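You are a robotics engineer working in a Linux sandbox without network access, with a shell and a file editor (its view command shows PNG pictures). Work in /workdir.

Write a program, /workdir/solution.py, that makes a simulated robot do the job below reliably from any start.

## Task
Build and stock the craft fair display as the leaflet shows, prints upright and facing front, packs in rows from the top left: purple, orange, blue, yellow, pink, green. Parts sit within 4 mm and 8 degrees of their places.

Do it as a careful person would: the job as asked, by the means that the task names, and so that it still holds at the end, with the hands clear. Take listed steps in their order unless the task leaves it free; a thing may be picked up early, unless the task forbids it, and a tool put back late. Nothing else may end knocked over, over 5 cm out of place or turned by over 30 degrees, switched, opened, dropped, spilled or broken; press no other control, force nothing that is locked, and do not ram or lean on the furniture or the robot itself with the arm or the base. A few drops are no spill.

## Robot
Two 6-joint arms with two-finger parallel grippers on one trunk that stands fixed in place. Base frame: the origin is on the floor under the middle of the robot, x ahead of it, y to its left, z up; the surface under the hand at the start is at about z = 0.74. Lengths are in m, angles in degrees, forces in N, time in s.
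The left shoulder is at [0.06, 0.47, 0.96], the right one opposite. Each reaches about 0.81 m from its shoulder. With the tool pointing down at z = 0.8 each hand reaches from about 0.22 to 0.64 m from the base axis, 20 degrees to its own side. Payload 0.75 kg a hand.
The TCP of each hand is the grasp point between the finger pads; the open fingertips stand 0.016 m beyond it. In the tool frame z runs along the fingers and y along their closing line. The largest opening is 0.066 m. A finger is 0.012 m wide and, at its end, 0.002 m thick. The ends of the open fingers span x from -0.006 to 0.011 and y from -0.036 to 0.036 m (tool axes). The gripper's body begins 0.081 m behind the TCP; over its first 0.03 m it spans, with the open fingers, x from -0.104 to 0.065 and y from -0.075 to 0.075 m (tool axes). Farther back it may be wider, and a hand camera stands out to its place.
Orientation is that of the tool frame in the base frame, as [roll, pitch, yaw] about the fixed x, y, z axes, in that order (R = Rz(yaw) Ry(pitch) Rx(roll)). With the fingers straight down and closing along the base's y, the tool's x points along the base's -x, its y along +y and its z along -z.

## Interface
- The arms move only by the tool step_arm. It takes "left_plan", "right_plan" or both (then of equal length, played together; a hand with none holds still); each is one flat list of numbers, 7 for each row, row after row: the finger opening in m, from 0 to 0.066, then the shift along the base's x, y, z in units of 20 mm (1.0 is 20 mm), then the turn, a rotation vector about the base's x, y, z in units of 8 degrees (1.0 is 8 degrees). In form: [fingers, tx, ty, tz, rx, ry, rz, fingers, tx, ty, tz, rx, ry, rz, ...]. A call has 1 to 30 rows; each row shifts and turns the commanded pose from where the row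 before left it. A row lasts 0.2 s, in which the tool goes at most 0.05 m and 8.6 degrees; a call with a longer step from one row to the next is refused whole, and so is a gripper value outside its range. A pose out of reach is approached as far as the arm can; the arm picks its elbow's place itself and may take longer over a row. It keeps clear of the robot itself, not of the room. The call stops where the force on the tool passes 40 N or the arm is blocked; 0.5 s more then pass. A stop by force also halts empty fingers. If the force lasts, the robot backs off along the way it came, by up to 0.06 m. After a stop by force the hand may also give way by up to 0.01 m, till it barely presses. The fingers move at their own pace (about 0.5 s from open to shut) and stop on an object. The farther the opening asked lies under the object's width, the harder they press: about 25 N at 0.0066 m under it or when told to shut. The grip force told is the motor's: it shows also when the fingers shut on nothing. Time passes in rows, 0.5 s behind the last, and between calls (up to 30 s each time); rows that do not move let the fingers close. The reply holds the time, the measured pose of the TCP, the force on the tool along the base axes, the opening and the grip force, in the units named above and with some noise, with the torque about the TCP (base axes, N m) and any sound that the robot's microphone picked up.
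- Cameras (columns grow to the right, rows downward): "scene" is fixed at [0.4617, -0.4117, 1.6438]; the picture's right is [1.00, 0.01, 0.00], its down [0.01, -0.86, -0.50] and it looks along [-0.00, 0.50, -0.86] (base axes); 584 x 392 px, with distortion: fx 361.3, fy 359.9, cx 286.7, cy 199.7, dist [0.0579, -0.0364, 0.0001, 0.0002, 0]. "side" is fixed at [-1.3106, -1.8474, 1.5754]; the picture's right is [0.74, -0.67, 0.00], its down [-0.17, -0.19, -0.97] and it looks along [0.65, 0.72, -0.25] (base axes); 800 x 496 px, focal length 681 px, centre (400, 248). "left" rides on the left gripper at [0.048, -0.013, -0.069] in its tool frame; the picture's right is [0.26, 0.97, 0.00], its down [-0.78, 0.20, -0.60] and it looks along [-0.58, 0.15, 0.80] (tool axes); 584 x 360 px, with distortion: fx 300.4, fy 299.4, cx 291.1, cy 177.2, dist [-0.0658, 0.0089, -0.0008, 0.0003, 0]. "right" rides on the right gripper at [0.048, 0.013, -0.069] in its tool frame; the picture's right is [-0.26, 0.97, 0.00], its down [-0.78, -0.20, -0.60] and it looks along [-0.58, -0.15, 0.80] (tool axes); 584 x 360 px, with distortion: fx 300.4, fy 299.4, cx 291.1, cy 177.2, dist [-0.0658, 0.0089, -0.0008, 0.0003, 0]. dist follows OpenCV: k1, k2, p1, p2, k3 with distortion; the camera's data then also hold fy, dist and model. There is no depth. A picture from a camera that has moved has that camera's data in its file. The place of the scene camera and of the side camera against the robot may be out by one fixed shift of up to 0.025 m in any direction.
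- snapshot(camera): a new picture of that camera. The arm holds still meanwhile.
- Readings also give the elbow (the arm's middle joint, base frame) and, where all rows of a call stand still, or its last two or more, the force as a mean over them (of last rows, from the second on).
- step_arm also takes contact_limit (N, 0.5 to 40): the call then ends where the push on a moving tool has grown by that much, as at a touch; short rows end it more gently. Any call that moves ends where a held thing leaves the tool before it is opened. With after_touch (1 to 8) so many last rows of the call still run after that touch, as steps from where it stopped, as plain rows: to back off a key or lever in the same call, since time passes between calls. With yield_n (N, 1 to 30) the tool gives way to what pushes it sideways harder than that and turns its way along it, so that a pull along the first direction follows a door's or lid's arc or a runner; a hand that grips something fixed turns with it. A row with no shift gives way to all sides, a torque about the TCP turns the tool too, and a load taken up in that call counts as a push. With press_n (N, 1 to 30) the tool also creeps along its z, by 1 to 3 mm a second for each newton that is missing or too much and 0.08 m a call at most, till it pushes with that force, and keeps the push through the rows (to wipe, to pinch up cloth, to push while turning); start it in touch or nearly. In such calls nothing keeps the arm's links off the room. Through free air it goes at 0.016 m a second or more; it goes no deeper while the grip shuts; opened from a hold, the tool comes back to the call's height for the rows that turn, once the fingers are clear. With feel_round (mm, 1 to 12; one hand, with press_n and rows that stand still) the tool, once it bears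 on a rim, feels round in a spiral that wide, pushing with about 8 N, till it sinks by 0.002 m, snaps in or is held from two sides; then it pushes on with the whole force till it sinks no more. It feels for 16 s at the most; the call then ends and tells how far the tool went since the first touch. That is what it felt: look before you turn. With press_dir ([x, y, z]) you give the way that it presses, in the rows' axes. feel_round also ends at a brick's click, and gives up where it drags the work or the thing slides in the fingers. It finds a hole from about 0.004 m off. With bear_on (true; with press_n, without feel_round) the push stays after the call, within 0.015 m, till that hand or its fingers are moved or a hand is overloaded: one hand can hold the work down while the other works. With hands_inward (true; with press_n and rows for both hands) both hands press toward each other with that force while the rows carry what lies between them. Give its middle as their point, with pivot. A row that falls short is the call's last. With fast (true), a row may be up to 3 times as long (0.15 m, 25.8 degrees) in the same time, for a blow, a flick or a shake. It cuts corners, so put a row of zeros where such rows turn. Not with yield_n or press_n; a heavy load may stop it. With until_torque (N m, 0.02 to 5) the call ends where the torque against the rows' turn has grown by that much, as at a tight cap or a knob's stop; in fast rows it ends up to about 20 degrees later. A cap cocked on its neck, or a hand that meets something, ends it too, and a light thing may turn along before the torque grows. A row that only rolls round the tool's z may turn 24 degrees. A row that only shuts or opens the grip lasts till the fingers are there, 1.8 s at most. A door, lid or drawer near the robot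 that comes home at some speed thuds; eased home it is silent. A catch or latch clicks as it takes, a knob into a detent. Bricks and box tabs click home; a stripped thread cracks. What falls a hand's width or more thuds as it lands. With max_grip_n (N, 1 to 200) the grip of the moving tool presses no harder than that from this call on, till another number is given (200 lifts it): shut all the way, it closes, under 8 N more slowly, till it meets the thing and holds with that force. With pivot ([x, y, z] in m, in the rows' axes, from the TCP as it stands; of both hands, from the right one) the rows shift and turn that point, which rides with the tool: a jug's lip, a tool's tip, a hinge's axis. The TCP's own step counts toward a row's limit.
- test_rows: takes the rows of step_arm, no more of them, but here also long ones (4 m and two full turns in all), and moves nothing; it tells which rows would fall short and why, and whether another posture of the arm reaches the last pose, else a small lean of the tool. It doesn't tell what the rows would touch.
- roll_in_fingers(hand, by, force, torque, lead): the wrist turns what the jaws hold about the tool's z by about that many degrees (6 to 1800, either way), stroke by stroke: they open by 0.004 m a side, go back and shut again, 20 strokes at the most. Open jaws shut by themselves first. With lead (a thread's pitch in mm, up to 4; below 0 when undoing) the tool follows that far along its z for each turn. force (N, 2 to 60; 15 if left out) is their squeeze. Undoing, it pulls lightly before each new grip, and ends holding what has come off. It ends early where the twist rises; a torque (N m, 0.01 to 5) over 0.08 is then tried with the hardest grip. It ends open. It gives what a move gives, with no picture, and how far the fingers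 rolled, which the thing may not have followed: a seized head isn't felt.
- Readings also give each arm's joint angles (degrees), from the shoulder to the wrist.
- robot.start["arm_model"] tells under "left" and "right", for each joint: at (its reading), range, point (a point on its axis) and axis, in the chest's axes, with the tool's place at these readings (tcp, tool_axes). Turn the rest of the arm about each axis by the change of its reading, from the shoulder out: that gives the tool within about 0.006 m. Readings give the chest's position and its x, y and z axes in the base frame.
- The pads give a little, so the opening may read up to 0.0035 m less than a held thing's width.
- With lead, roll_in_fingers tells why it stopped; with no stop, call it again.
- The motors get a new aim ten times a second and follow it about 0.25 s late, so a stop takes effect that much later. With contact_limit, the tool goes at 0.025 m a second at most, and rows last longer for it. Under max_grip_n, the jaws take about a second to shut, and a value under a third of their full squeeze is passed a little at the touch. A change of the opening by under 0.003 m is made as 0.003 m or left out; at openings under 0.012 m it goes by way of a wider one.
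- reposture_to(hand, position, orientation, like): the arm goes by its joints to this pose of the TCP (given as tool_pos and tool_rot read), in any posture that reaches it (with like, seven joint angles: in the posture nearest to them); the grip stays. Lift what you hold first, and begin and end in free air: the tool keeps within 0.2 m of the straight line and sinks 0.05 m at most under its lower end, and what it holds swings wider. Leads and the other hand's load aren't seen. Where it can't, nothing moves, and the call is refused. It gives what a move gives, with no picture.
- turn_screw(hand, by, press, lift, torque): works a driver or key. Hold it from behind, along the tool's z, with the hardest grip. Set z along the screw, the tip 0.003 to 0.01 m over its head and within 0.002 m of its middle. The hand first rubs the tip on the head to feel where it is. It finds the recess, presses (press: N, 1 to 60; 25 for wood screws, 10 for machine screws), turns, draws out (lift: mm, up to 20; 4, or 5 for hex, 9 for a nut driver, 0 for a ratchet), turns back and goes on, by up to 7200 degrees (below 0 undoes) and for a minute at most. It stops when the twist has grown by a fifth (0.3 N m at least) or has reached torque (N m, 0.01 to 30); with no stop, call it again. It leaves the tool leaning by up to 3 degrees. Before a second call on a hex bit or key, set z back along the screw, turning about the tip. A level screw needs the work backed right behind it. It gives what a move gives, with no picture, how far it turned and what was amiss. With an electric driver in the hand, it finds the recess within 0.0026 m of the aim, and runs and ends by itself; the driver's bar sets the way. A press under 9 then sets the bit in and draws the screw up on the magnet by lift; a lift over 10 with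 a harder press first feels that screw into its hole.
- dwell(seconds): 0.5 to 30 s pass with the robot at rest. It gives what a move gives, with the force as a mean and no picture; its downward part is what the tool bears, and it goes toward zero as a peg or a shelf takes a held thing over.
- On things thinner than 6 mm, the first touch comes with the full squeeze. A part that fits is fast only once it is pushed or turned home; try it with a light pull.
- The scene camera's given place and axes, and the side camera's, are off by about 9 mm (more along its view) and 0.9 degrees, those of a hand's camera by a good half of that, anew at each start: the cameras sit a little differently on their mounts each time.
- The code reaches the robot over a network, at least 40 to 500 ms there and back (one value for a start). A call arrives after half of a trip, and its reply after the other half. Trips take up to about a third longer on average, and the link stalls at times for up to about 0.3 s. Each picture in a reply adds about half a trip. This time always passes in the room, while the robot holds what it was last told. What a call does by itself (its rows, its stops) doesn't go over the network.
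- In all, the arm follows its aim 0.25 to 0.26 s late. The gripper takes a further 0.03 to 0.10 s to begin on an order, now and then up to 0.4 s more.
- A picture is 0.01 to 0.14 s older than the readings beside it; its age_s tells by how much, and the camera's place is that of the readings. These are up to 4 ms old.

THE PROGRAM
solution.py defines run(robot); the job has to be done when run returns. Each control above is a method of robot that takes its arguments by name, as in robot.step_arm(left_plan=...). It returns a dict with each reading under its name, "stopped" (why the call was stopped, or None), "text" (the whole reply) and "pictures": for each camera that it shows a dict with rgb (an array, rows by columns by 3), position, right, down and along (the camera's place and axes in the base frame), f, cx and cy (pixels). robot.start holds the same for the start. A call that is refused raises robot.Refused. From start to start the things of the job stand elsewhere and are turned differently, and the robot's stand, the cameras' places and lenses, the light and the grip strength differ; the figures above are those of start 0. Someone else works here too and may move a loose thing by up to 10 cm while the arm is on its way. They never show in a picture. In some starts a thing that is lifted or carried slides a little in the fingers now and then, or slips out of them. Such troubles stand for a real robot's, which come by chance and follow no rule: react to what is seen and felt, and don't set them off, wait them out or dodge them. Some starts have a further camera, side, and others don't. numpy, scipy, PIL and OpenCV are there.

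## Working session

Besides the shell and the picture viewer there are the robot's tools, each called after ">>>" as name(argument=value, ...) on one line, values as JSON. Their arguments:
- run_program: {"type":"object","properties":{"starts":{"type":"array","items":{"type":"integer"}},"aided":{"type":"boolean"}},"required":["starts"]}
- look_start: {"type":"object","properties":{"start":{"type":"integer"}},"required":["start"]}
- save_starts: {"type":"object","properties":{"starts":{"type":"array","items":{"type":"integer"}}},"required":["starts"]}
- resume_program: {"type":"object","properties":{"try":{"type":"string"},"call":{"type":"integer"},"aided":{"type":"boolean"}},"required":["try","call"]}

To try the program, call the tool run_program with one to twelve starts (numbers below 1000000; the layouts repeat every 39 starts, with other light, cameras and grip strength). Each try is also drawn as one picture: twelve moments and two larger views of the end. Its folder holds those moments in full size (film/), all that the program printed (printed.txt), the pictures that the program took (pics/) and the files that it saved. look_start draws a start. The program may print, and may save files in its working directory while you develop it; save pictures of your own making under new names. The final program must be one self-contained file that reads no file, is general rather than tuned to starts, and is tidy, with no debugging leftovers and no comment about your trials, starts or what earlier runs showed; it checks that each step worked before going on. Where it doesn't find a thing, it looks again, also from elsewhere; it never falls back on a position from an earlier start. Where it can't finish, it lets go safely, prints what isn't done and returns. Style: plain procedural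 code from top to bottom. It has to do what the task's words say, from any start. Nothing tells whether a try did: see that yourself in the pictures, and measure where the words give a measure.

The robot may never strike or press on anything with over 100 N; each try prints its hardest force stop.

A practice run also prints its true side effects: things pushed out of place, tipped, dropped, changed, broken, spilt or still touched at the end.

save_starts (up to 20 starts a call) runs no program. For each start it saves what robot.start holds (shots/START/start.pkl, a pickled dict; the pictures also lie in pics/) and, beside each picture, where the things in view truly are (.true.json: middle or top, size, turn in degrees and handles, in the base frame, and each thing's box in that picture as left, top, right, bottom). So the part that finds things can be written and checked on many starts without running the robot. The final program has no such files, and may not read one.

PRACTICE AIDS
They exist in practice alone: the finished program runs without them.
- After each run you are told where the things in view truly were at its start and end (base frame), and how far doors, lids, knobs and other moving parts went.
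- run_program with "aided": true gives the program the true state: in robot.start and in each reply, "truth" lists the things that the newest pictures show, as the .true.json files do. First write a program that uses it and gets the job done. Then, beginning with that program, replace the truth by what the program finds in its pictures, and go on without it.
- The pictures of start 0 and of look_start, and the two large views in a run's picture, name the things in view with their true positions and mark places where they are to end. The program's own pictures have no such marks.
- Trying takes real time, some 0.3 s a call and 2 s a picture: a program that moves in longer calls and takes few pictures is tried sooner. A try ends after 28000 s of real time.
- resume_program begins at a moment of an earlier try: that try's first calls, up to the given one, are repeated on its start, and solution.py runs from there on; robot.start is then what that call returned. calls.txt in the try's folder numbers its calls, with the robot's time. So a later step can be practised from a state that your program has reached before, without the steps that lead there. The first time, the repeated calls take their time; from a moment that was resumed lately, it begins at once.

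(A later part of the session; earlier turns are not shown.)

```bash
cd /workdir; cat > lay.py <<'E'
import json,pickle,glob,numpy as np
for s in range(39):
    d=pickle.load(open(f'shots/{s}/start.pkl','rb'))
    th={}
    for c in ['scene','left','right','side']:
        try: t=json.load(open(f'shots/{s}/pics/000_{c}.true.json'))['things']
        except: continue
        for x in t: th[(x['name'],tuple(x['centre']))]=x
    b=[x for x in th.values() if x['name']=='display base'][0]
    print('==',s,list(d['pictures']),'scene',d['pictures']['scene']['position'],d['pictures']['scene']['along'],d['pictures']['scene']['f'],'chest',d['chest position'], 'base',b['centre'],b['yaw'],b['size'])
    print('   ','; '.join(f"{x['name'].split()[0]} {np.round((np.array(x['centre'])-b['centre'])*1000).astype(int).tolist()} {x['yaw']:.0f}"+(f" t{x['tilt']}" if x['tilt'] else '') for x in sorted(th.values(),key=lambda x:x['name'].split()[-1]) if x is not b))
E
python3 lay.py
```

```text
== 0 ['scene', 'right', 'left', 'side'] scene [ 0.4617 -0.4117  1.6438] [-0.0046  0.5042 -0.8636] 361.3 chest [-0.0001, -0.0002, 0.9599] base [0.495, 0.106, 0.755] -90.0 [0.34, 0.152, 0.014]
    display [-30, 0, -3] -90; pink [75, -315, 26] -90; green [-115, -393, 26] -90; blue [75, -393, 26] -90; yellow [-20, -315, 26] -90; purple [-115, -315, 26] -90; orange [-20, -393, 26] -90; slotted [-163, 290, 4] -97; slotted [-60, 312, 4] -90; slotted [112, 250, 4] 90; stepped [16, -205, 76] -90; stepped [16, -253, 76] -90; navy [85, 310, 27] -90; purple [-188, 83, 44] -157; price [-130, 130, 25] -90
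== 1 ['scene', 'right', 'left', 'side'] scene [ 0.4962 -0.6591  1.4482] [-0.0424  0.7244 -0.6881] 394.1 chest [0.0001, 0.0002, 0.9601] base [0.495, 0.056, 0.755] -90.0 [0.34, 0.152, 0.014]
    display [-30, 0, -3] -90; pink [75, -315, 26] -90; green [-115, -393, 26] -90; blue [75, -393, 26] -90; yellow [-20, -315, 26] -90; purple [-115, -315, 26] -90; orange [-20, -393, 26] -90; slotted [-115, 314, 4] -88; slotted [-60, 312, 4] -90; slotted [-5, 310, 4] -92; stepped [16, -205, 76] -90; stepped [16, -253, 76] -90; navy [85, 310, 27] -90; purple [-151, -270, 44] 93; price [-130, 130, 25] -90
== 2 ['scene', 'right', 'left', 'side'] scene [ 0.1382 -0.7531  1.8228] [ 0.2113  0.5801 -0.7866] 528.3 chest [0.0001, -0.0001, 0.9601] base [0.495, 0.056, 0.755] -90.0 [0.34, 0.152, 0.014]
    display [-30, 0, -3] -90; pink [75, -315, 26] -90; green [-115, -393, 26] -90; blue [75, -393, 26] -90; yellow [-20, -315, 26] -90; purple [-115, -315, 26] -90; orange [-20, -393, 26] -90; slotted [-115, 314, 4] -88; slotted [-170, 214, 4] -95; slotted [-26, 411, 4] -103; stepped [16, -205, 76] -90; stepped [16, -253, 76] -90; navy [85, 310, 27] -90; purple [-141, -6, 44] -18; price [-130, 130, 25] -90
== 3 ['scene', 'right', 'left', 'side'] scene [0.2801 0.5118 1.7736] [ 0.2114 -0.4587 -0.8631] 291.2 chest [-0.0001, -0.0001, 0.96] base [0.495, 0.056, 0.755] -90.0 [0.34, 0.152, 0.014]
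    display [-30, 0, -3] -90; pink [75, -315, 26] -90; green [-115, -393, 26] -90; blue [75, -393, 26] -90; yellow [-20, -315, 26] -90; purple [-115, -315, 26] -90; orange [-20, -393, 26] -90; slotted [-154, 326, 4] 113; slotted [-60, 312, 4] -90; slotted [-5, 310, 4] -92; stepped [16, -205, 76] -90; stepped [16, -253, 76] -90; navy [85, 310, 27] -90; purple [-178, -141, 44] -83; price [-130, 130, 25] -90
== 4 ['scene', 'right', 'left', 'side'] scene [ 0.2279 -0.4963  1.5757] [ 0.2648  0.5437 -0.7964] 363.2 chest [0.0001, 0.0001, 0.9599] base [0.495, 0.056, 0.755] -90.0 [0.34, 0.152, 0.014]
    display [-30, 0, -3] -90; pink [75, -315, 26] -90; green [-115, -393, 26] -90; blue [75, -393, 26] -90; yellow [-20, -315, 26] -90; purple [-115, -315, 26] -90; orange [-20, -393, 26] -90; slotted [-146, 315, 4] 75; slotted [50, 355, 4] 90; slotted [128, 388, 4] -95; stepped [16, -205, 76] -90; stepped [16, -253, 76] -90; navy [85, 310, 27] -90; purple [-138, -166, 44] -170; price [-130, 130, 25] -90
== 5 ['scene', 'right', 'left', 'side'] scene [-0.4212 -0.9078  1.9384] [ 0.5043  0.5595 -0.6578] 528.3 chest [-0.0002, -0.0002, 0.9601] base [0.495, 0.056, 0.755] -90.0 [0.34, 0.152, 0.014]
    display [-30, 0, -3] -90; pink [75, -315, 26] -90; green [-115, -393, 26] -90; blue [75, -393, 26] -90; yellow [-20, -315, 26] -90; purple [-115, -315, 26] -90; orange [-20, -393, 26] -90; slotted [-164, 369, 4] 103; slotted [-60, 312, 4] -90; slotted [36, 334, 4] -88; stepped [16, -205, 76] -90; stepped [16, -253, 76] -90; navy [85, 310, 27] -90; purple [-186, -396, 44] 142; price [-130, 130, 25] -90
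== 6 ['scene', 'right', 'left', 'side'] scene [ 0.6191 -0.8861  1.5455] [-0.1966  0.7424 -0.6405] 444.9 chest [-0.0002, -0.0, 0.96] base [0.445, 0.156, 0.755] -90.0 [0.34, 0.152, 0.014]
    display [-30, 0, -3] -90; pink [75, -315, 26] -90; green [-115, -393, 26] -90; blue [75, -393, 26] -90; yellow [-20, -315, 26] -90; purple [-115, -315, 26] -90; orange [-20, -393, 26] -90; slotted [154, 379, -5] -90 t90; slotted [-60, 312, 4] -90; slotted [31, 394, 4] 78; stepped [16, -205, 76] -90; stepped [16, -253, 76] -90; navy [85, 310, 27] -90; purple [125, -137, 44] -24; price [-130, 130, 25] -90
== 7 ['scene', 'right', 'left', 'side'] scene [ 0.3445 -0.5381  1.5013] [ 0.17    0.648  -0.7424] 358.1 chest [-0.0, 0.0001, 0.96] base [0.495, 0.106, 0.755] -90.0 [0.34, 0.152, 0.014]
    display [-30, 0, -3] -90; pink [75, -315, 26] -90; green [-115, -393, 26] -90; blue [75, -393, 26] -90; yellow [-20, -315, 26] -90; purple [-115, -315, 26] -90; orange [-20, -393, 26] -90; slotted [-164, 160, 4] -85; slotted [125, 346, 4] -88; slotted [23, 373, 4] -93; stepped [16, -205, 76] -90; stepped [16, -253, 76] -90; navy [85, 310, 27] -90; purple [-186, -356, 44] 152; price [-130, 130, 25] -90
== 8 ['scene', 'right', 'left', 'side'] scene [ 0.2038 -0.5249  1.5832] [ 0.18    0.5525 -0.8138] 405.2 chest [0.0, 0.0001, 0.96] base [0.495, 0.056, 0.755] -90.0 [0.34, 0.152, 0.014]
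    display [-30, 0, -3] -90; pink [75, -315, 26] -90; green [-115, -393, 26] -90; blue [75, -393, 26] -90; yellow [-20, -315, 26] -90; purple [-115, -315, 26] -90; orange [-20, -393, 26] -90; slotted [-115, 314, 4] -88; slotted [-174, 306, 4] -91; slotted [3, 297, 4] -57; stepped [16, -205, 76] -90; stepped [16, -253, 76] -90; navy [85, 310, 27] -90; purple [-170, -406, 44] 17; price [-130, 130, 25] -90
== 9 ['scene', 'right', 'left', 'side'] scene [-0.1784 -0.7678  1.5705] [ 0.4831  0.6539 -0.5823] 528.3 chest [-0.0001, 0.0001, 0.9601] base [0.495, 0.056, 0.755] -90.0 [0.34, 0.152, 0.014]
    display [-30, 0, -3] -90; pink [75, -315, 26] -90; green [-115, -393, 26] -90; blue [75, -393, 26] -90; yellow [-20, -315, 26] -90; purple [-115, -315, 26] -90; orange [-20, -393, 26] -90; slotted [-158, 317, 4] 65; slotted [-69, 377, 4] 89; slotted [153, 269, -5] 90 t90; stepped [16, -205, 76] -90; stepped [16, -253, 76] -90; navy [85, 310, 27] -90; purple [-178, -332, 44] -115; price [-130, 130, 25] -90
== 10 ['scene', 'right', 'left', 'side'] scene [ 0.1849 -0.6124  1.4066] [ 0.3346  0.6877 -0.6443] 464.5 chest [0.0002, 0.0001, 0.9601] base [0.495, 0.106, 0.755] -90.0 [0.34, 0.152, 0.014]
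    display [-30, 0, -3] -90; pink [75, -315, 26] -90; green [-115, -393, 26] -90; blue [75, -393, 26] -90; yellow [-20, -315, 26] -90; purple [-115, -315, 26] -90; orange [-20, -393, 26] -90; slotted [-184, 366, 4] -80; slotted [-60, 312, 4] -90; slotted [-5, 310, 4] -92; stepped [16, -205, 76] -90; stepped [16, -253, 76] -90; navy [85, 310, 27] -90; purple [-171, -28, 44] -134; price [-130, 130, 25] -90
== 11 ['scene', 'right', 'left', 'side'] scene [ 0.0064 -0.5454  1.9363] [ 0.3135  0.4488 -0.8369] 528.3 chest [-0.0, 0.0002, 0.96] base [0.495, 0.056, 0.755] -90.0 [0.34, 0.152, 0.014]
    display [-30, 0, -3] -90; pink [75, -315, 26] -90; green [-115, -393, 26] -90; blue [75, -393, 26] -90; yellow [-20, -315, 26] -90; purple [-115, -315, 26] -90; orange [-20, -393, 26] -90; slotted [-169, 367, 4] 55; slotted [-174, 82, 4] -81; slotted [39, 373, 4] 88; stepped [16, -205, 76] -90; stepped [16, -253, 76] -90; navy [85, 310, 27] -90; purple [-171, -182, 44] -109; price [-130, 130, 25] -90
== 12 ['scene', 'right', 'left', 'side'] scene [ 0.2639 -0.4636  1.6064] [ 0.1792  0.5107 -0.8409] 368.2 chest [-0.0001, 0.0001, 0.9601] base [0.495, 0.056, 0.755] -90.0 [0.34, 0.152, 0.014]
    display [-30, 0, -3] -90; pink [75, -315, 26] -90; green [-115, -393, 26] -90; blue [75, -393, 26] -90; yellow [-20, -315, 26] -90; purple [-115, -315, 26] -90; orange [-20, -393, 26] -90; slotted [49, 342, 4] -89; slotted [-60, 312, 4] -90; slotted [-162, 316, 4] -85; stepped [16, -205, 76] -90; stepped [16, -253, 76] -90; navy [85, 310, 27] -90; purple [-178, -385, 44] 50; price [-130, 130, 25] -90
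== 13 ['scene', 'right', 'left', 'side'] scene [ 0.2234 -0.6755  1.9191] [ 0.1836  0.5275 -0.8294] 528.3 chest [0.0, 0.0001, 0.9599] base [0.495, 0.056, 0.755] -90.0 [0.34, 0.152, 0.014]
    display [-30, 0, -3] -90; pink [75, -315, 26] -90; green [-115, -393, 26] -90; blue [75, -393, 26] -90; yellow [-20, -315, 26] -90; purple [-115, -315, 26] -90; orange [-20, -393, 26] -90; slotted [-162, 319, 4] 60; slotted [-47, 323, 4] -91; slotted [-5, 310, 4] -92; stepped [16, -205, 76] -90; stepped [16, -253, 76] -90; navy [85, 310, 27] -90; purple [120, -140, 44] -124; price [-130, 130, 25] -90
== 14 ['scene', 'right', 'left', 'side'] scene [ 0.1023 -0.6373  1.9003] [ 0.2054  0.5036 -0.8392] 528.3 chest [0.0, -0.0, 0.96] base [0.495, 0.056, 0.755] -90.0 [0.34, 0.152, 0.014]
    display [-30, 0, -3] -90; pink [75, -315, 26] -90; green [-115, -393, 26] -90; blue [75, -393, 26] -90; yellow [-20, -315, 26] -90; purple [-115, -315, 26] -90; orange [-20, -393, 26] -90; slotted [-115, 314, 4] -88; slotted [-170, 309, 4] -85; slotted [-5, 310, 4] -92; stepped [16, -205, 76] -90; stepped [16, -253, 76] -90; navy [85, 310, 27] -90; purple [-176, -407, 44] -158; price [-130, 130, 25] -90
== 15 ['scene', 'right', 'left', 'side'] scene [ 0.0924 -0.8836  2.0281] [ 0.247   0.5899 -0.7687] 528.3 chest [0.0001, -0.0001, 0.96] base [0.545, 0.056, 0.755] -90.0 [0.34, 0.152, 0.014]
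    display [-30, 0, -3] -90; pink [75, -315, 26] -90; green [-115, -393, 26] -90; blue [75, -393, 26] -90; yellow [-20, -315, 26] -90; purple [-115, -315, 26] -90; orange [-20, -393, 26] -90; slotted [-115, 314, 4] -88; slotted [-60, 312, 4] -90; slotted [-5, 310, 4] -92; stepped [16, -205, 76] -90; stepped [16, -253, 76] -90; navy [85, 310, 27] -90; purple [-155, -146, 44] -62; price [-130, 130, 25] -90
== 16 ['scene', 'right', 'left', 'side'] scene [0.1074 0.4712 1.7646] [ 0.3018 -0.3747 -0.8767] 391.8 chest [0.0, 0.0001, 0.96] base [0.495, 0.056, 0.755] -90.0 [0.34, 0.152, 0.014]
    display [-30, 0, -3] -90; pink [75, -315, 26] -90; green [-115, -393, 26] -90; blue [75, -393, 26] -90; yellow [-20, -315, 26] -90; purple [-115, -315, 26] -90; orange [-20, -393, 26] -90; slotted [-155, 309, 4] -77; slotted [-60, 312, 4] -90; slotted [37, 368, 4] 102; stepped [16, -205, 76] -90; stepped [16, -253, 76] -90; navy [85, 310, 27] -90; purple [-175, -3, 44] 82; price [-130, 130, 25] -90
== 17 ['scene', 'right', 'left', 'side'] scene [ 0.0062 -0.624   1.7075] [ 0.4016  0.5644 -0.7212] 527.9 chest [0.0001, -0.0, 0.9601] base [0.545, 0.056, 0.755] -90.0 [0.34, 0.152, 0.014]
    display [-30, 0, -3] -90; pink [75, -315, 26] -90; green [-115, -393, 26] -90; blue [75, -393, 26] -90; yellow [-20, -315, 26] -90; purple [-115, -315, 26] -90; orange [-20, -393, 26] -90; slotted [-150, 304, 4] 101; slotted [-24, 400, 4] 98; slotted [37, 388, 4] -89; stepped [16, -205, 76] -90; stepped [16, -253, 76] -90; navy [85, 310, 27] -90; purple [121, -328, 44] 121; price [-130, 130, 25] -90
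== 18 ['scene', 'right', 'left', 'side'] scene [-0.2483 -0.9558  1.9896] [ 0.3984  0.5918 -0.7008] 528.3 chest [0.0001, -0.0002, 0.9601] base [0.495, 0.056, 0.755] -90.0 [0.34, 0.152, 0.014]
    display [-30, 0, -3] -90; pink [75, -315, 26] -90; green [-115, -393, 26] -90; blue [75, -393, 26] -90; yellow [-20, -315, 26] -90; purple [-115, -315, 26] -90; orange [-20, -393, 26] -90; slotted [-115, 314, 4] -88; slotted [-58, 368, 4] -96; slotted [-170, 350, 4] -90; stepped [16, -205, 76] -90; stepped [16, -253, 76] -90; navy [85, 310, 27] -90; purple [-170, -371, 44] 44; price [-130, 130, 25] -90
== 19 ['scene', 'right', 'left', 'side'] scene [ 0.3121 -0.5654  1.497 ] [ 0.1685  0.6455 -0.7449] 414.5 chest [-0.0, -0.0001, 0.9599] base [0.495, 0.106, 0.755] -90.0 [0.34, 0.152, 0.014]
    display [-30, 0, -3] -90; pink [75, -315, 26] -90; green [-115, -393, 26] -90; blue [75, -393, 26] -90; yellow [-20, -315, 26] -90; purple [-115, -315, 26] -90; orange [-20, -393, 26] -90; slotted [-131, 368, 4] 100; slotted [-61, 360, 4] 88; slotted [-5, 310, 4] -92; stepped [16, -205, 76] -90; stepped [16, -253, 76] -90; navy [85, 310, 27] -90; purple [-157, -43, 44] -65; price [-130, 130, 25] -90
== 20 ['scene', 'right', 'left', 'side'] scene [ 0.0226 -0.7121  1.6619] [ 0.3516  0.5019 -0.7903] 383.5 chest [-0.0001, -0.0, 0.96] base [0.495, 0.056, 0.755] -90.0 [0.34, 0.152, 0.014]
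    display [-30, 0, -3] -90; pink [75, -315, 26] -90; green [-115, -393, 26] -90; blue [75, -393, 26] -90; yellow [-20, -315, 26] -90; purple [-115, -315, 26] -90; orange [-20, -393, 26] -90; slotted [-151, 278, 4] -112; slotted [-60, 312, 4] -90; slotted [-5, 310, 4] -92; stepped [16, -205, 76] -90; stepped [16, -253, 76] -90; navy [85, 310, 27] -90; purple [133, -213, 44] 44; price [-130, 130, 25] -90
== 21 ['scene', 'right', 'left', 'side'] scene [ 0.2817 -0.8591  1.654 ] [ 0.2014  0.7102 -0.6746] 528.3 chest [-0.0, -0.0002, 0.96] base [0.545, 0.056, 0.755] -90.0 [0.34, 0.152, 0.014]
    display [-30, 0, -3] -90; pink [75, -315, 26] -90; green [-115, -393, 26] -90; blue [75, -393, 26] -90; yellow [-20, -315, 26] -90; purple [-115, -315, 26] -90; orange [-20, -393, 26] -90; slotted [-163, 297, 4] 83; slotted [-60, 312, 4] -90; slotted [27, 367, 4] -73; stepped [16, -205, 76] -90; stepped [16, -253, 76] -90; navy [85, 310, 27] -90; purple [195, -241, 10] 0 t90; price [-130, 130, 25] -90
== 22 ['scene', 'right', 'left', 'side'] scene [-0.4872 -1.2961  1.9069] [ 0.4951  0.665  -0.5592] 528.3 chest [-0.0, 0.0, 0.9601] base [0.495, 0.056, 0.755] -90.0 [0.34, 0.152, 0.014]
    display [-30, 0, -3] -90; pink [75, -315, 26] -90; green [-115, -393, 26] -90; blue [75, -393, 26] -90; yellow [-20, -315, 26] -90; purple [-115, -315, 26] -90; orange [-20, -393, 26] -90; slotted [-137, 362, 4] 77; slotted [-60, 312, 4] -90; slotted [-5, 310, 4] -92; stepped [16, -205, 76] -90; stepped [16, -253, 76] -90; navy [85, 310, 27] -90; purple [-181, -306, 44] 75; price [-130, 130, 25] -90
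== 23 ['scene', 'right', 'left', 'side'] scene [ 0.7275 -0.51    1.5852] [-0.2747  0.5408 -0.795 ] 373.8 chest [0.0, 0.0001, 0.96] base [0.495, 0.056, 0.755] -90.0 [0.34, 0.152, 0.014]
    display [-30, 0, -3] -90; pink [75, -315, 26] -90; green [-115, -393, 26] -90; blue [75, -393, 26] -90; yellow [-20, -315, 26] -90; purple [-115, -315, 26] -90; orange [-20, -393, 26] -90; slotted [-128, 345, 4] -73; slotted [-60, 312, 4] -90; slotted [135, 312, 3] 97 t18; stepped [16, -205, 76] -90; stepped [16, -253, 76] -90; navy [85, 310, 27] -90; purple [-66, -295, 44] 92; price [-130, 130, 25] -90
== 24 ['scene', 'right', 'left', 'side'] scene [ 0.1989 -0.5776  1.9529] [ 0.2341  0.4735 -0.8491] 473.0 chest [-0.0002, -0.0001, 0.96] base [0.495, 0.056, 0.755] -90.0 [0.34, 0.152, 0.014]
    display [-30, 0, -3] -90; pink [75, -315, 26] -90; green [-115, -393, 26] -90; blue [75, -393, 26] -90; yellow [-20, -315, 26] -90; purple [-115, -315, 26] -90; orange [-20, -393, 26] -90; slotted [-165, 311, 4] 106; slotted [127, 386, 4] 88; slotted [33, 298, 4] -102; stepped [16, -205, 76] -90; stepped [16, -253, 76] -90; navy [85, 310, 27] -90; purple [-177, -176, 44] 71; price [-130, 130, 25] -90
== 25 ['scene', 'right', 'left', 'side'] scene [ 0.1415 -0.7396  1.8528] [ 0.2008  0.5522 -0.8091] 528.3 chest [-0.0002, -0.0001, 0.9601] base [0.445, 0.056, 0.755] -90.0 [0.34, 0.152, 0.014]
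    display [-30, 0, -3] -90; pink [75, -315, 26] -90; green [-115, -393, 26] -90; blue [75, -393, 26] -90; yellow [-20, -315, 26] -90; purple [-115, -315, 26] -90; orange [-20, -393, 26] -90; slotted [-135, 369, 4] -106; slotted [-60, 312, 4] -90; slotted [-5, 310, 4] -92; stepped [16, -205, 76] -90; stepped [16, -253, 76] -90; navy [85, 310, 27] -90; purple [-63, -329, 44] 51; price [-130, 130, 25] -90
== 26 ['scene', 'right', 'left', 'side'] scene [ 0.075  -0.7196  1.6857] [ 0.2754  0.5046 -0.8183] 327.7 chest [0.0001, -0.0001, 0.96] base [0.545, 0.056, 0.755] -90.0 [0.34, 0.152, 0.014]
    display [-30, 0, -3] -90; pink [75, -315, 26] -90; green [-115, -393, 26] -90; blue [75, -393, 26] -90; yellow [-20, -315, 26] -90; purple [-115, -315, 26] -90; orange [-20, -393, 26] -90; slotted [-140, 365, 4] 111; slotted [-60, 312, 4] -90; slotted [-23, 382, 4] 89; stepped [16, -205, 76] -90; stepped [16, -253, 76] -90; navy [85, 310, 27] -90; purple [-179, -330, 44] 97; price [-130, 130, 25] -90
== 27 ['scene', 'right', 'left', 'side'] scene [ 0.0598 -0.727   1.8055] [ 0.2454  0.5926 -0.7672] 528.3 chest [0.0001, -0.0001, 0.9599] base [0.495, 0.056, 0.755] -90.0 [0.34, 0.152, 0.014]
    display [-30, 0, -3] -90; pink [75, -315, 26] -90; green [-115, -393, 26] -90; blue [75, -393, 26] -90; yellow [-20, -315, 26] -90; purple [-115, -315, 26] -90; orange [-20, -393, 26] -90; slotted [-115, 314, 4] -88; slotted [-181, 169, 4] -85; slotted [136, 271, 3] -100 t14; stepped [16, -205, 76] -90; stepped [16, -253, 76] -90; navy [85, 310, 27] -90; purple [-162, -308, 44] 32; price [-130, 130, 25] -90
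== 28 ['scene', 'right', 'left', 'side'] scene [-0.0302 -0.2538  1.5781] [ 0.4439  0.4063 -0.7987] 424.2 chest [0.0001, 0.0001, 0.9599] base [0.445, 0.106, 0.755] -90.0 [0.34, 0.152, 0.014]
    display [-30, 0, -3] -90; pink [75, -315, 26] -90; green [-115, -393, 26] -90; blue [75, -393, 26] -90; yellow [-20, -315, 26] -90; purple [-115, -315, 26] -90; orange [-20, -393, 26] -90; slotted [-104, 261, 4] 91; slotted [-60, 312, 4] -90; slotted [-5, 310, 4] -92; stepped [16, -205, 76] -90; stepped [16, -253, 76] -90; navy [85, 310, 27] -90; purple [-145, -122, 44] -19; price [-130, 130, 25] -90
== 29 ['scene', 'right', 'left', 'side'] scene [ 0.7687 -0.702   1.8156] [-0.2336  0.6003 -0.7649] 524.4 chest [-0.0001, 0.0001, 0.96] base [0.495, 0.106, 0.755] -90.0 [0.34, 0.152, 0.014]
    display [-30, 0, -3] -90; pink [75, -315, 26] -90; green [-115, -393, 26] -90; blue [75, -393, 26] -90; yellow [-20, -315, 26] -90; purple [-115, -315, 26] -90; orange [-20, -393, 26] -90; slotted [-157, 283, 4] -120; slotted [5, 362, 4] -118; slotted [128, 143, 4] -97; stepped [16, -205, 76] -90; stepped [16, -253, 76] -90; navy [85, 310, 27] -90; purple [-161, -203, 44] 18; price [-130, 130, 25] -90
== 30 ['scene', 'right', 'left', 'side'] scene [ 0.0781 -0.7729  1.6464] [ 0.2725  0.5521 -0.788 ] 378.0 chest [-0.0001, -0.0, 0.9598] base [0.495, 0.056, 0.755] -90.0 [0.34, 0.152, 0.014]
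    display [-30, 0, -3] -90; pink [75, -315, 26] -90; green [-115, -393, 26] -90; blue [75, -393, 26] -90; yellow [-20, -315, 26] -90; purple [-115, -315, 26] -90; orange [-20, -393, 26] -90; slotted [-2, 294, 4] -98; slotted [-60, 312, 4] -90; slotted [-169, 144, 4] 89; stepped [16, -205, 76] -90; stepped [16, -253, 76] -90; navy [85, 310, 27] -90; purple [-168, -124, 44] 20; price [-130, 130, 25] -90
== 31 ['scene', 'right', 'left', 'side'] scene [ 0.8082 -0.9999  1.5472] [-0.2677  0.7898 -0.5518] 528.3 chest [0.0, -0.0001, 0.9603] base [0.495, 0.056, 0.755] -90.0 [0.34, 0.152, 0.014]
    display [-30, 0, -3] -90; pink [75, -315, 26] -90; green [-115, -393, 26] -90; blue [75, -393, 26] -90; yellow [-20, -315, 26] -90; purple [-115, -315, 26] -90; orange [-20, -393, 26] -90; slotted [-172, 315, 4] -121; slotted [-60, 312, 4] -90; slotted [-5, 310, 4] -92; stepped [16, -205, 76] -90; stepped [16, -253, 76] -90; navy [85, 310, 27] -90; purple [-97, -252, 44] 178; price [-130, 130, 25] -90
== 32 ['scene', 'right', 'left', 'side'] scene [ 0.2329 -0.3586  1.6494] [ 0.245   0.4149 -0.8763] 387.6 chest [0.0, 0.0001, 0.9601] base [0.545, 0.056, 0.755] -90.0 [0.34, 0.152, 0.014]
    display [-30, 0, -3] -90; pink [75, -315, 26] -90; green [-115, -393, 26] -90; blue [75, -393, 26] -90; yellow [-20, -315, 26] -90; purple [-115, -315, 26] -90; orange [-20, -393, 26] -90; slotted [-115, 314, 4] -88; slotted [-60, 312, 4] -90; slotted [2, 301, 4] 86; stepped [16, -205, 76] -90; stepped [16, -253, 76] -90; navy [85, 310, 27] -90; purple [-144, 27, 44] 20; price [-130, 130, 25] -90
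== 33 ['scene', 'right', 'left', 'side'] scene [ 0.1107 -0.4665  1.5375] [ 0.2515  0.5617 -0.7882] 426.3 chest [0.0, 0.0001, 0.9602] base [0.445, 0.106, 0.755] -90.0 [0.34, 0.152, 0.014]
    display [-30, 0, -3] -90; pink [75, -315, 26] -90; green [-115, -393, 26] -90; blue [75, -393, 26] -90; yellow [-20, -315, 26] -90; purple [-115, -315, 26] -90; orange [-20, -393, 26] -90; slotted [-112, 284, 4] -88; slotted [-162, 214, 4] 94; slotted [37, 355, 4] 101; stepped [16, -205, 76] -90; stepped [16, -253, 76] -90; navy [85, 310, 27] -90; purple [120, -47, 44] 90; price [-130, 130, 25] -90
== 34 ['scene', 'right', 'left', 'side'] scene [ 0.1471 -1.1055  1.8874] [ 0.2305  0.7128 -0.6625] 528.3 chest [0.0, -0.0001, 0.9601] base [0.545, 0.056, 0.755] -90.0 [0.34, 0.152, 0.014]
    display [-30, 0, -3] -90; pink [75, -315, 26] -90; green [-115, -393, 26] -90; blue [75, -393, 26] -90; yellow [-20, -315, 26] -90; purple [-115, -315, 26] -90; orange [-20, -393, 26] -90; slotted [-179, 377, 4] 67; slotted [-60, 312, 4] -90; slotted [-10, 364, 4] 93; stepped [16, -205, 76] -90; stepped [16, -253, 76] -90; navy [85, 310, 27] -90; purple [-73, -298, 44] -78; price [-130, 130, 25] -90
== 35 ['scene', 'right', 'left', 'side'] scene [ 0.0946 -0.4964  1.513 ] [ 0.3485  0.549  -0.7597] 441.0 chest [-0.0001, -0.0001, 0.96] base [0.495, 0.056, 0.755] -90.0 [0.34, 0.152, 0.014]
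    display [-30, 0, -3] -90; pink [75, -315, 26] -90; green [-115, -393, 26] -90; blue [75, -393, 26] -90; yellow [-20, -315, 26] -90; purple [-115, -315, 26] -90; orange [-20, -393, 26] -90; slotted [-127, 352, 4] 85; slotted [-60, 312, 4] -90; slotted [-13, 298, 4] 85; stepped [16, -205, 76] -90; stepped [16, -253, 76] -90; navy [85, 310, 27] -90; purple [-168, -2, 44] 60; price [-130, 130, 25] -90
== 36 ['scene', 'right', 'left', 'side'] scene [ 0.4033 -0.6545  1.4828] [ 0.0875  0.6712 -0.7361] 450.3 chest [-0.0001, -0.0001, 0.9599] base [0.495, 0.056, 0.755] -90.0 [0.34, 0.152, 0.014]
    display [-30, 0, -3] -90; pink [75, -315, 26] -90; green [-115, -393, 26] -90; blue [75, -393, 26] -90; yellow [-20, -315, 26] -90; purple [-115, -315, 26] -90; orange [-20, -393, 26] -90; slotted [-138, 366, 4] -114; slotted [-60, 312, 4] -90; slotted [-5, 310, 4] -92; stepped [16, -205, 76] -90; stepped [16, -253, 76] -90; navy [85, 310, 27] -90; purple [37, -323, 44] 1; price [-130, 130, 25] -90
== 37 ['scene', 'right', 'left', 'side'] scene [ 0.3792 -0.6637  1.4799] [ 0.1318  0.7059 -0.6959] 391.3 chest [-0.0001, -0.0002, 0.9599] base [0.495, 0.056, 0.755] -90.0 [0.34, 0.152, 0.014]
    display [-30, 0, -3] -90; pink [75, -315, 26] -90; green [-115, -393, 26] -90; blue [75, -393, 26] -90; yellow [-20, -315, 26] -90; purple [-115, -315, 26] -90; orange [-20, -393, 26] -90; slotted [-179, 371, 4] -99; slotted [-52, 366, 4] 91; slotted [26, 303, 4] 82; stepped [16, -205, 76] -90; stepped [16, -253, 76] -90; navy [85, 310, 27] -90; purple [-115, -43, 44] 98; price [-130, 130, 25] -90
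== 38 ['scene', 'right', 'left', 'side'] scene [-0.2787 -1.0292  1.9277] [ 0.4061  0.6446 -0.6478] 528.3 chest [-0.0001, -0.0001, 0.96] base [0.495, 0.056, 0.755] -90.0 [0.34, 0.152, 0.014]
    display [-30, 0, -3] -90; pink [75, -315, 26] -90; green [-115, -393, 26] -90; blue [75, -393, 26] -90; yellow [-20, -315, 26] -90; purple [-115, -315, 26] -90; orange [-20, -393, 26] -90; slotted [-173, 115, 4] 84; slotted [-129, 335, 4] -128; slotted [136, 257, 3] 79 t14; stepped [16, -205, 76] -90; stepped [16, -253, 76] -90; navy [85, 310, 27] -90; purple [-111, -231, 44] 11; price [-130, 130, 25] -90
```

```bash
cd /workdir; mkdir -p v; cat > up.py <<'E'
import sys,cv2
# up.py in out scale [x0 y0 x1 y1] [rot]
im=cv2.imread(sys.argv[1]); s=float(sys.argv[3])
if len(sys.argv)>7:
    x0,y0,x1,y1=map(int,sys.argv[4:8]); im=im[y0:y1,x0:x1]
if sys.argv[-1]=='r': im=im[::-1,::-1]
cv2.imwrite(sys.argv[2],cv2.resize(im,None,fx=s,fy=s,interpolation=cv2.INTER_CUBIC))
E
python3 up.py shots/0/pics/000_right.png v/a.png 2.5 r; python3 up.py shots/0/pics/000_left.png v/b.png 2.5 r; python3 up.py shots/28/pics/000_scene.png v/c.png 2.5
```

```text
(no output)
```

View /workdir/v/a.png

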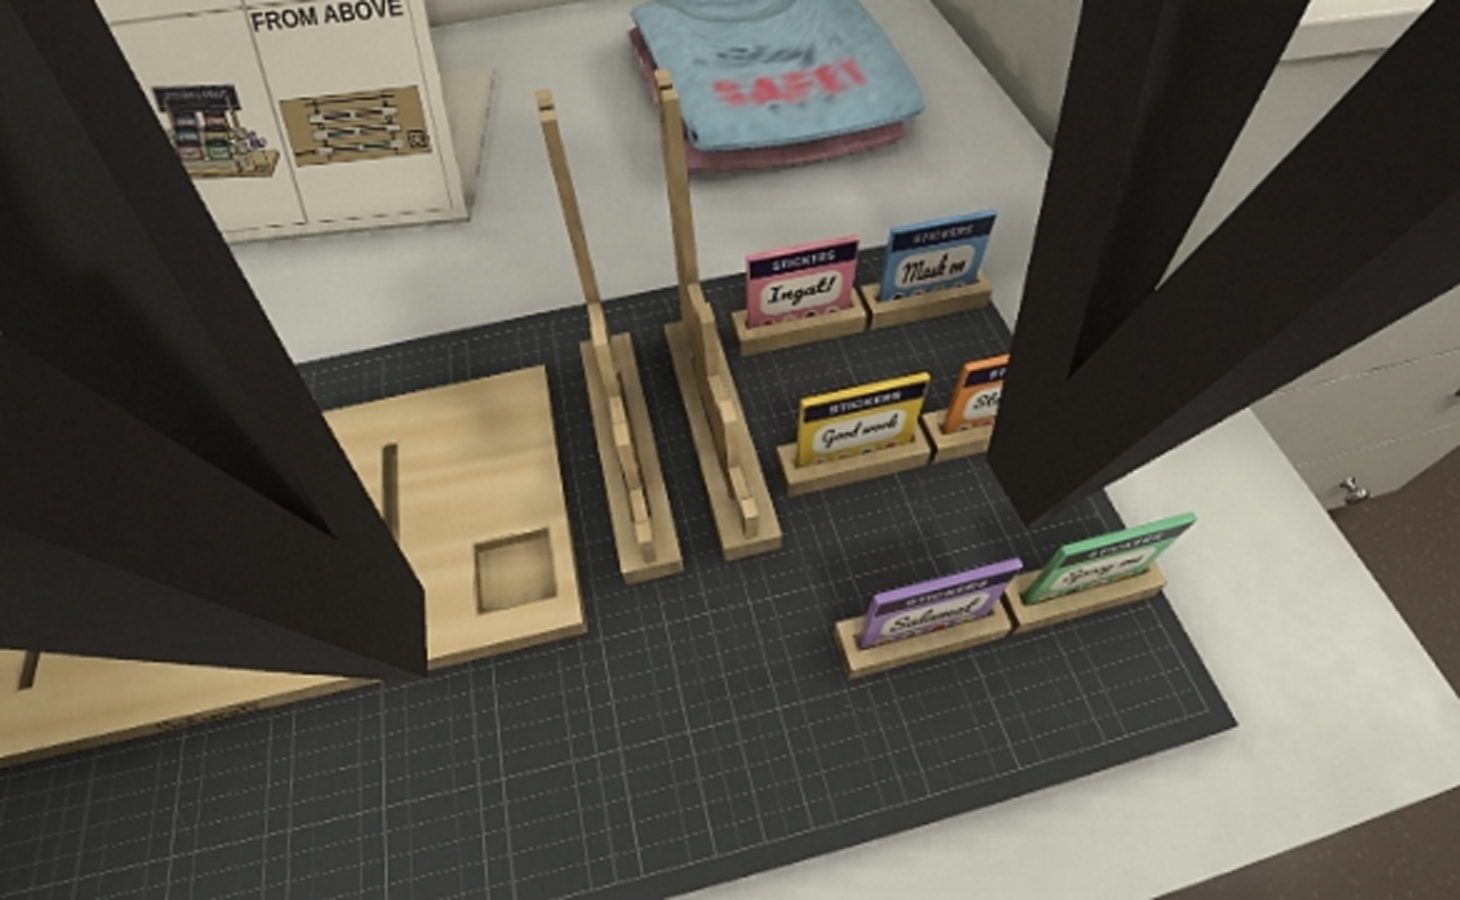

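View /workdir/v/b.png

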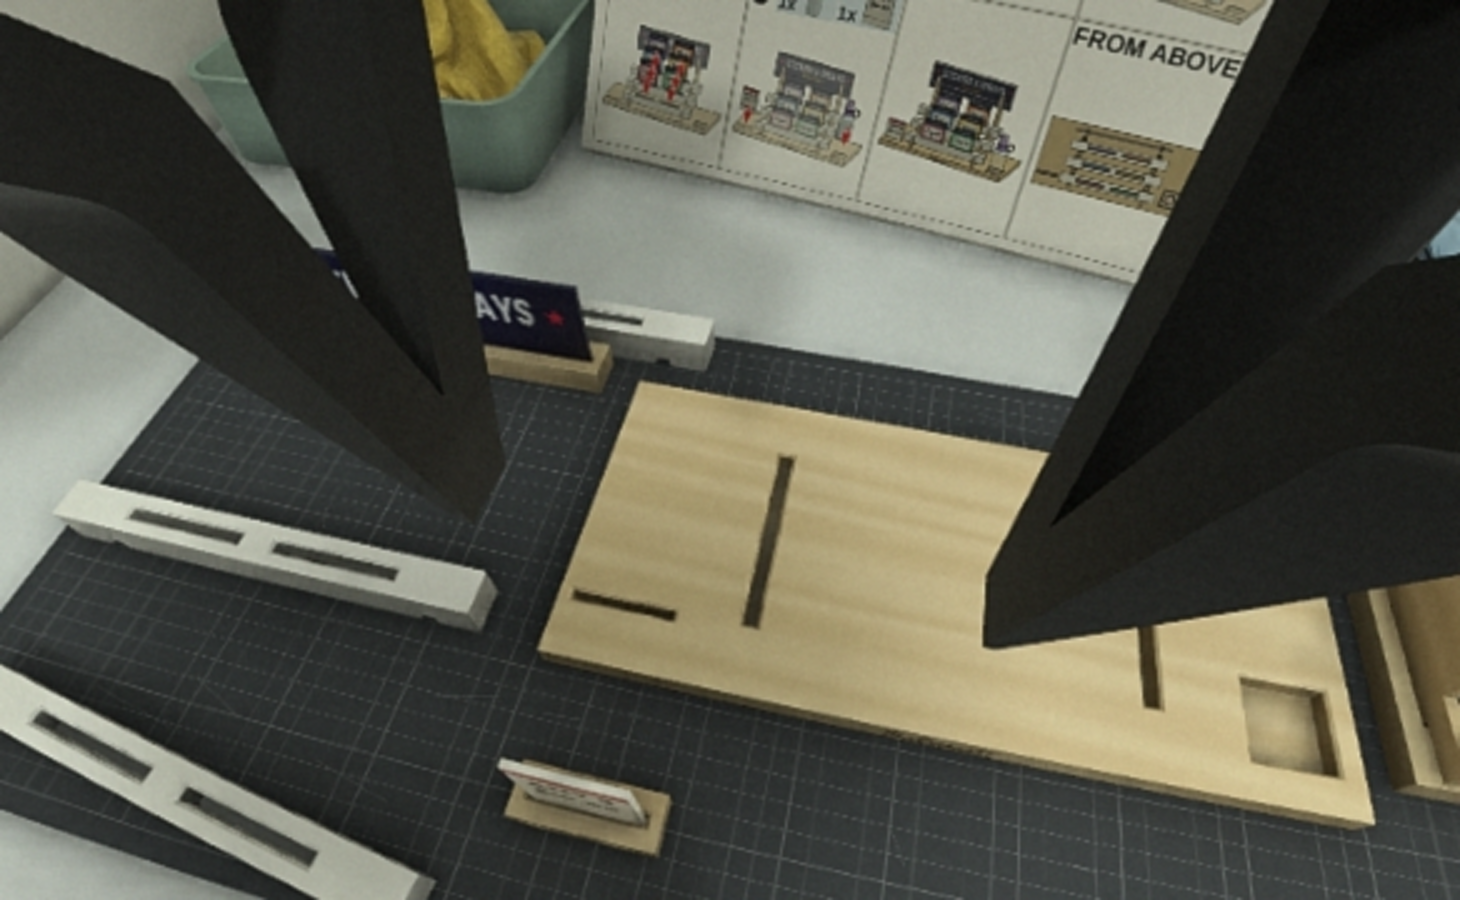

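View /workdir/v/c.png

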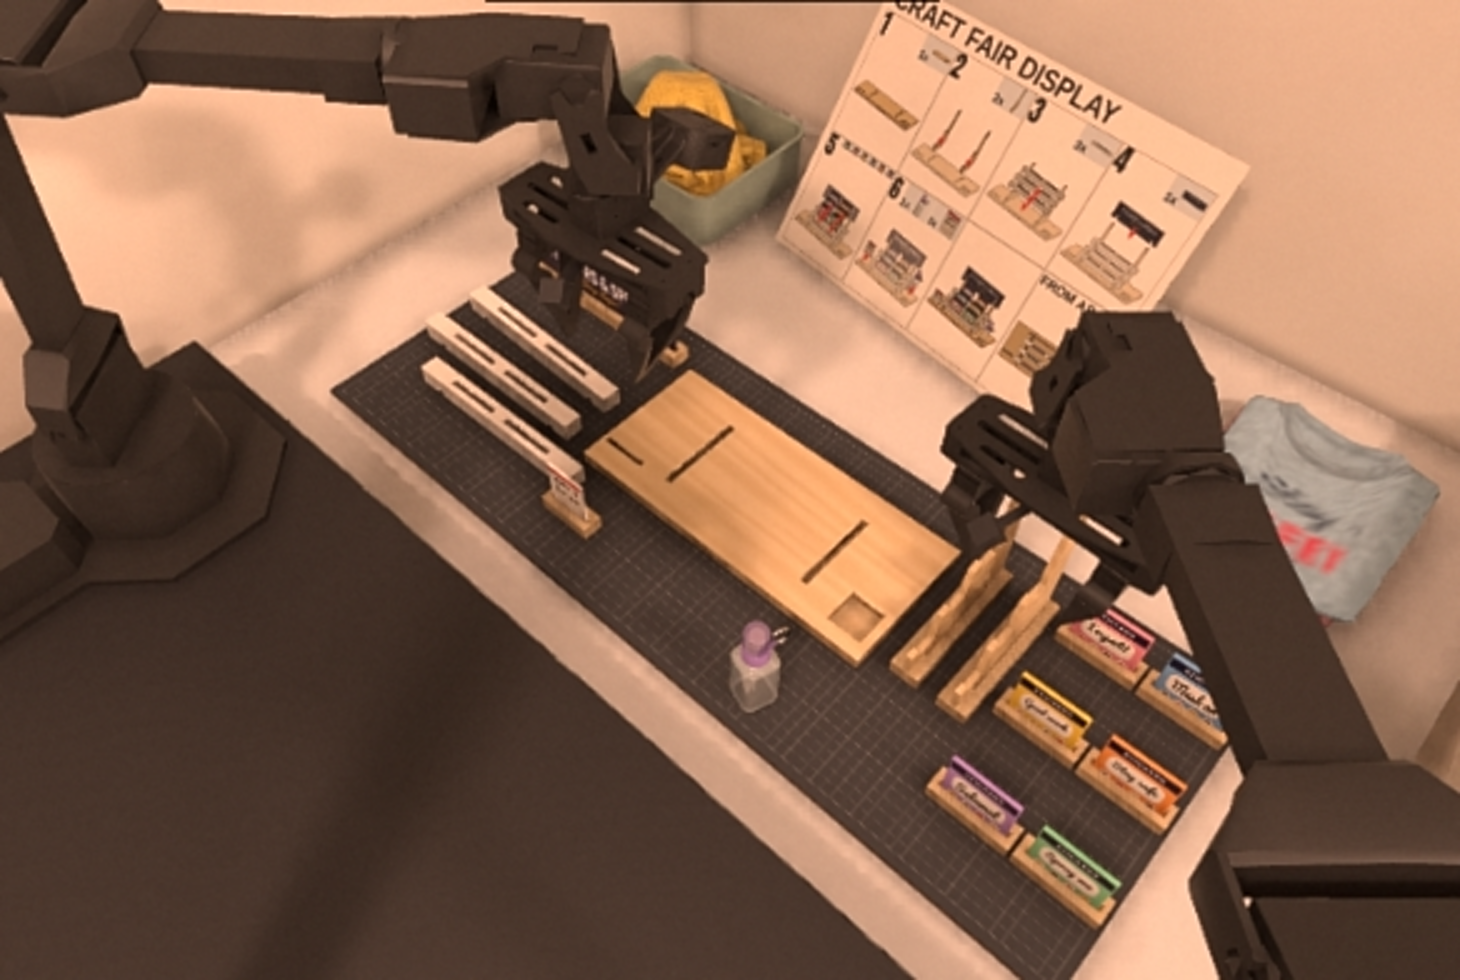

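```bash
cd /workdir; cat > lib0.py <<'E'
import numpy as np, cv2, pickle, time
from scipy.spatial.transform import Rotation as Rot
np.set_printoptions(precision=4, suppress=True, linewidth=200)
DOWN = np.diag([-1.0, 1.0, -1.0])
def rz(d): return Rot.from_euler('z', d, degrees=True).as_matrix()
def ry(d): return Rot.from_euler('y', d, degrees=True).as_matrix()
def rx(d): return Rot.from_euler('x', d, degrees=True).as_matrix()
class S: pass
def pose(r, h):
    return np.array(r[h+'_tool_pos'], float), Rot.from_euler('xyz', r[h+'_tool_rot'], degrees=True).as_matrix()
def init(robot):
    S.robot=robot; S.r=robot.start; S.cmd={h:pose(robot.start,h) for h in ('left','right')}; S.w={'left':0.066,'right':0.066}; S.log=[]; S.pics=[]
def rows_to(h,p,R,w,step=0.03,astep=7.0):
    p0,R0=S.cmd[h]
    d=np.array(p)-p0; rv=Rot.from_matrix(R@R0.T).as_rotvec(degrees=True)
    n=int(max(1,np.ceil(np.linalg.norm(d)/step),np.ceil(np.linalg.norm(rv)/astep)))
    return [[w,*(d/n/0.02),*(rv/n/8)] for _ in range(n)]
def go(h,p,R=None,w=None,step=0.03,still=1,verbose=True,**kw):
    if R is None: R=S.cmd[h][1]
    if w is None: w=S.w[h]
    rows=rows_to(h,p,R,w,step)+[[w,0,0,0,0,0,0]]*still
    while rows:
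        r=S.robot.step_arm(**{h+'_plan':[float(x) for row in rows[:30] for x in row]},**kw); rows=rows[30:]
        if r['stopped']: break
    S.r=r; S.cmd[h]=(np.array(p,float),R); S.w[h]=w
    pm,Rm=pose(r,h)
    S.log.append({k:v for k,v in r.items() if k!='pictures'}|{'cmd':S.cmd[h],'hand':h})
    if verbose: print(h,'go',np.array(p),'err mm',np.round((pm-p)*1000,1),'deg',np.round(Rot.from_matrix(Rm@R.T).as_rotvec(degrees=True),1),'F',r[h+'_ft_force'],'w',r[h+'_width'],'q',r[h+'_joint angles'],'stop',r['stopped'],list(r.get('pictures',{})),'t',r['clock'])
    return r
def snap(c,tag=''):
    r=S.robot.snapshot(camera=c)
    S.pics.append({'cam':c,'tag':tag,'r':r})
    return r
def save():
    pickle.dump({'log':S.log,'pics':S.pics,'start':S.robot.start},open('data.pkl','wb'))
E
cat > e1.py <<'E'
def run(robot):
    init(robot)
    print([k for k in dir(robot) if not k.startswith('_')])
    r=go('right',[0.33,-0.25,1.05],DOWN)
    print(r['text'])
    # leaflet views: tool pitched forward
    for p,pit,yaw in [([0.55,0.20,1.02],-25,0),([0.66,0.24,0.98],-35,0),([0.66,0.12,0.98],-35,0),([0.66,0.24,0.90],-35,0),([0.66,0.12,0.90],-35,0)]:
        go('left',p,rz(yaw)@ry(pit)@DOWN)
        r=snap('left')
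    print(r['text'])
    go('left',[0.45,0.25,1.02],DOWN)
    snap('scene')
    save()
E
cat lib0.py e1.py > solution.py
```

```text
(no output)
```

>>> run_program(starts=[0], aided=true)

```text
start 0: the program ran to its end; ended at 14 s after 13 calls; force stops 0; side effects: none; picture: runs/004_start0/film.png
truly, at the start (base frame, m): stepped side middle [0.511, -0.099, 0.831], turned -90.0 degrees; stepped side middle [0.511, -0.147, 0.831], turned -90.0 degrees; slotted shelf middle [0.332, 0.396, 0.759], turned -97.0 degrees; slotted shelf middle [0.435, 0.418, 0.759], turned -90.0 degrees; slotted shelf middle [0.607, 0.356, 0.759], turned 90.0 degrees; navy sign middle [0.58, 0.416, 0.782], turned -90.0 degrees; pink sticker pack middle [0.57, -0.209, 0.781], turned -90.0 degrees; green sticker pack middle [0.38, -0.287, 0.781], turned -90.0 degrees; blue sticker pack middle [0.57, -0.287, 0.781], turned -90.0 degrees; yellow sticker pack middle [0.475, -0.209, 0.781], turned -90.0 degrees; purple sticker pack middle [0.38, -0.209, 0.781], turned -90.0 degrees; orange sticker pack middle [0.475, -0.287, 0.781], turned -90.0 degrees; price tag middle [0.365, 0.236, 0.78], turned -90.0 degrees; purple tester spray middle [0.307, 0.189, 0.799], turned -157.0 degrees; display base middle [0.495, 0.106, 0.755], turned -90.0 degrees; display board middle [0.465, 0.106, 0.752], turned -90.0 degrees
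truly, at the end (base frame, m): stepped side middle [0.511, -0.099, 0.831], turned -90.0 degrees; stepped side middle [0.511, -0.147, 0.831], turned -90.0 degrees; slotted shelf middle [0.332, 0.396, 0.759], turned -97.0 degrees; slotted shelf middle [0.435, 0.418, 0.759], turned -90.0 degrees; slotted shelf middle [0.607, 0.356, 0.759], turned 90.0 degrees; navy sign middle [0.58, 0.416, 0.782], turned -90.0 degrees; pink sticker pack middle [0.57, -0.209, 0.781], turned -90.0 degrees; green sticker pack middle [0.38, -0.287, 0.781], turned -90.0 degrees; blue sticker pack middle [0.57, -0.287, 0.781], turned -90.0 degrees; yellow sticker pack middle [0.475, -0.209, 0.781], turned -90.0 degrees; purple sticker pack middle [0.38, -0.209, 0.781], turned -90.0 degrees; orange sticker pack middle [0.475, -0.287, 0.781], turned -90.0 degrees; price tag middle [0.365, 0.236, 0.78], turned -90.0 degrees; purple tester spray middle [0.307, 0.189, 0.799], turned -157.0 degrees; display base middle [0.495, 0.106, 0.755], turned -90.0 degrees; display board middle [0.465, 0.106, 0.752], turned -90.0 degrees
['Refused', 'start']
right go [ 0.33 -0.25  1.05] err mm [ 2.   1.9 -1.1] deg [-0.2  0.2  0.1] F [5.5, 4.5, 1.5] w 0.0661 q [39.2, -1.3, 0.0, 93.7, 0.0, 87.9, 39.0] stop None [] t 1.8
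clock: 1.8
left_tool_pos: [0.3764, 0.1805, 0.9959]
left_tool_rot: [179.4, -0.5, 179.8]
left_ft_force: [2.1, -2.0, 1.1]
left_moment: [0.1, 0.14, 0.01]
left_width: 0.0661
left_grasp_force: 0.0
left_joint angles: [42.5, 14.8, 0.0, 82.8, 0.0, 83.2, 42.2]
left_elbow: [0.1589, 0.379, 1.235]
right_tool_pos: [0.332, -0.2481, 1.0489]
right_tool_rot: [-179.8, -0.2, -179.9]
right_ft_force: [5.5, 4.5, 1.5]
right_moment: [-0.05, -0.1, 0.0]
right_width: 0.0661
right_grasp_force: 0.1
right_joint angles: [39.2, -1.3, 0.0, 93.7, 0.0, 87.9, 39.0]
right_elbow: [0.101, -0.4371, 1.2611]
right joints allow a turn about the tool's z of: [130.0, -210.0]
chest position: [-0.0001, -0.0002, 0.9599]
chest axes: [[1.0, 0.0, 0.0], [0.0, 1.0, 0.0], [0.0, 0.0, 1.0]]
left go [0.55 0.2  1.02] err mm [-1.4  0.2 -2.9] deg [-0.3  0.7 -0.2] F [-6.8, 5.4, -1.2] w 0.0661 q [33.4, 26.6, 0.0, 63.9, -13.7, 69.3, 35.8] stop None [] t 3.8
left go [0.66 0.24 0.98] err mm [-0.4  1.1 -4.2] deg [-0.1  0.6 -0.2] F [-9.6, 4.8, -0.6] w 0.0661 q [25.1, 39.9, 0.0, 52.2, -16.3, 57.2, 30.1] stop None [] t 5.7
left go [0.66 0.12 0.98] err mm [-0.4 34.8 -4.3] deg [-0.2  0.3 -0.6] F [-4.9, 2.9, -0.4] w 0.0661 q [32.8, 59.2, 0.0, 15.9, -18.1, 75.2, 32.3] stop None [] t 7.1
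left go [0.66 0.24 0.9 ] err mm [ -2.7  41.  -19.1] deg [ 0.3  1.7 -0.1] F [10.8, -4.8, -2.8] w 0.0661 q [21.3, 40.7, 0.0, 69.0, -18.2, 40.4, 31.8] stop None [] t 9.0
left go [0.66 0.12 0.9 ] err mm [-2.5 39.2 -4.7] deg [-0.1  0.3 -0.8] F [-10.9, 6.6, 0.1] w 0.0661 q [32.6, 53.2, 0.0, 43.0, -21.3, 55.3, 39.6] stop None [] t 10.7
taken
left go [0.45 0.25 1.02] err mm [ 0.9 37.  -7.6] deg [-0.2  0.2  0. ] F [8.5, -3.3, 0.5] w 0.0661 q [25.0, 14.6, 0.0, 79.9, 0.3, 85.7, 24.9] stop None [] t 13.6
```

```bash
cd /workdir; ls runs/004_start0 runs/004_start0/pics; cat runs/004_start0/calls.txt; for i in 003 005 007 009 011; do f=runs/004_start0/pics/${i}_left.png; [ -f $f ] && python3 up.py $f v/l$i.png 2.5 r; done; ls v
```

```text
runs/004_start0:
calls.txt
data.pkl
film
film.png
pics
printed.txt
solution.py

runs/004_start0/pics:
000_left.json
000_left.png
000_right.json
000_right.png
000_scene.json
000_scene.png
000_side.json
000_side.png
003_left.json
003_left.png
006_left.json
006_left.png
008_left.json
008_left.png
010_left.json
010_left.png
013_left.json
013_left.png
015_scene.json
015_scene.png
1 1.8 s step_arm
2 3.8 s step_arm
3 3.8 s snapshot
4 5.7 s step_arm
5 5.7 s snapshot
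6 7.1 s step_arm
7 7.1 s snapshot
8 9.0 s step_arm
9 9.1 s snapshot
10 10.7 s step_arm
11 10.7 s snapshot
12 13.6 s step_arm
13 13.6 s snapshot
a.png
b.png
c.png
l003.png
```

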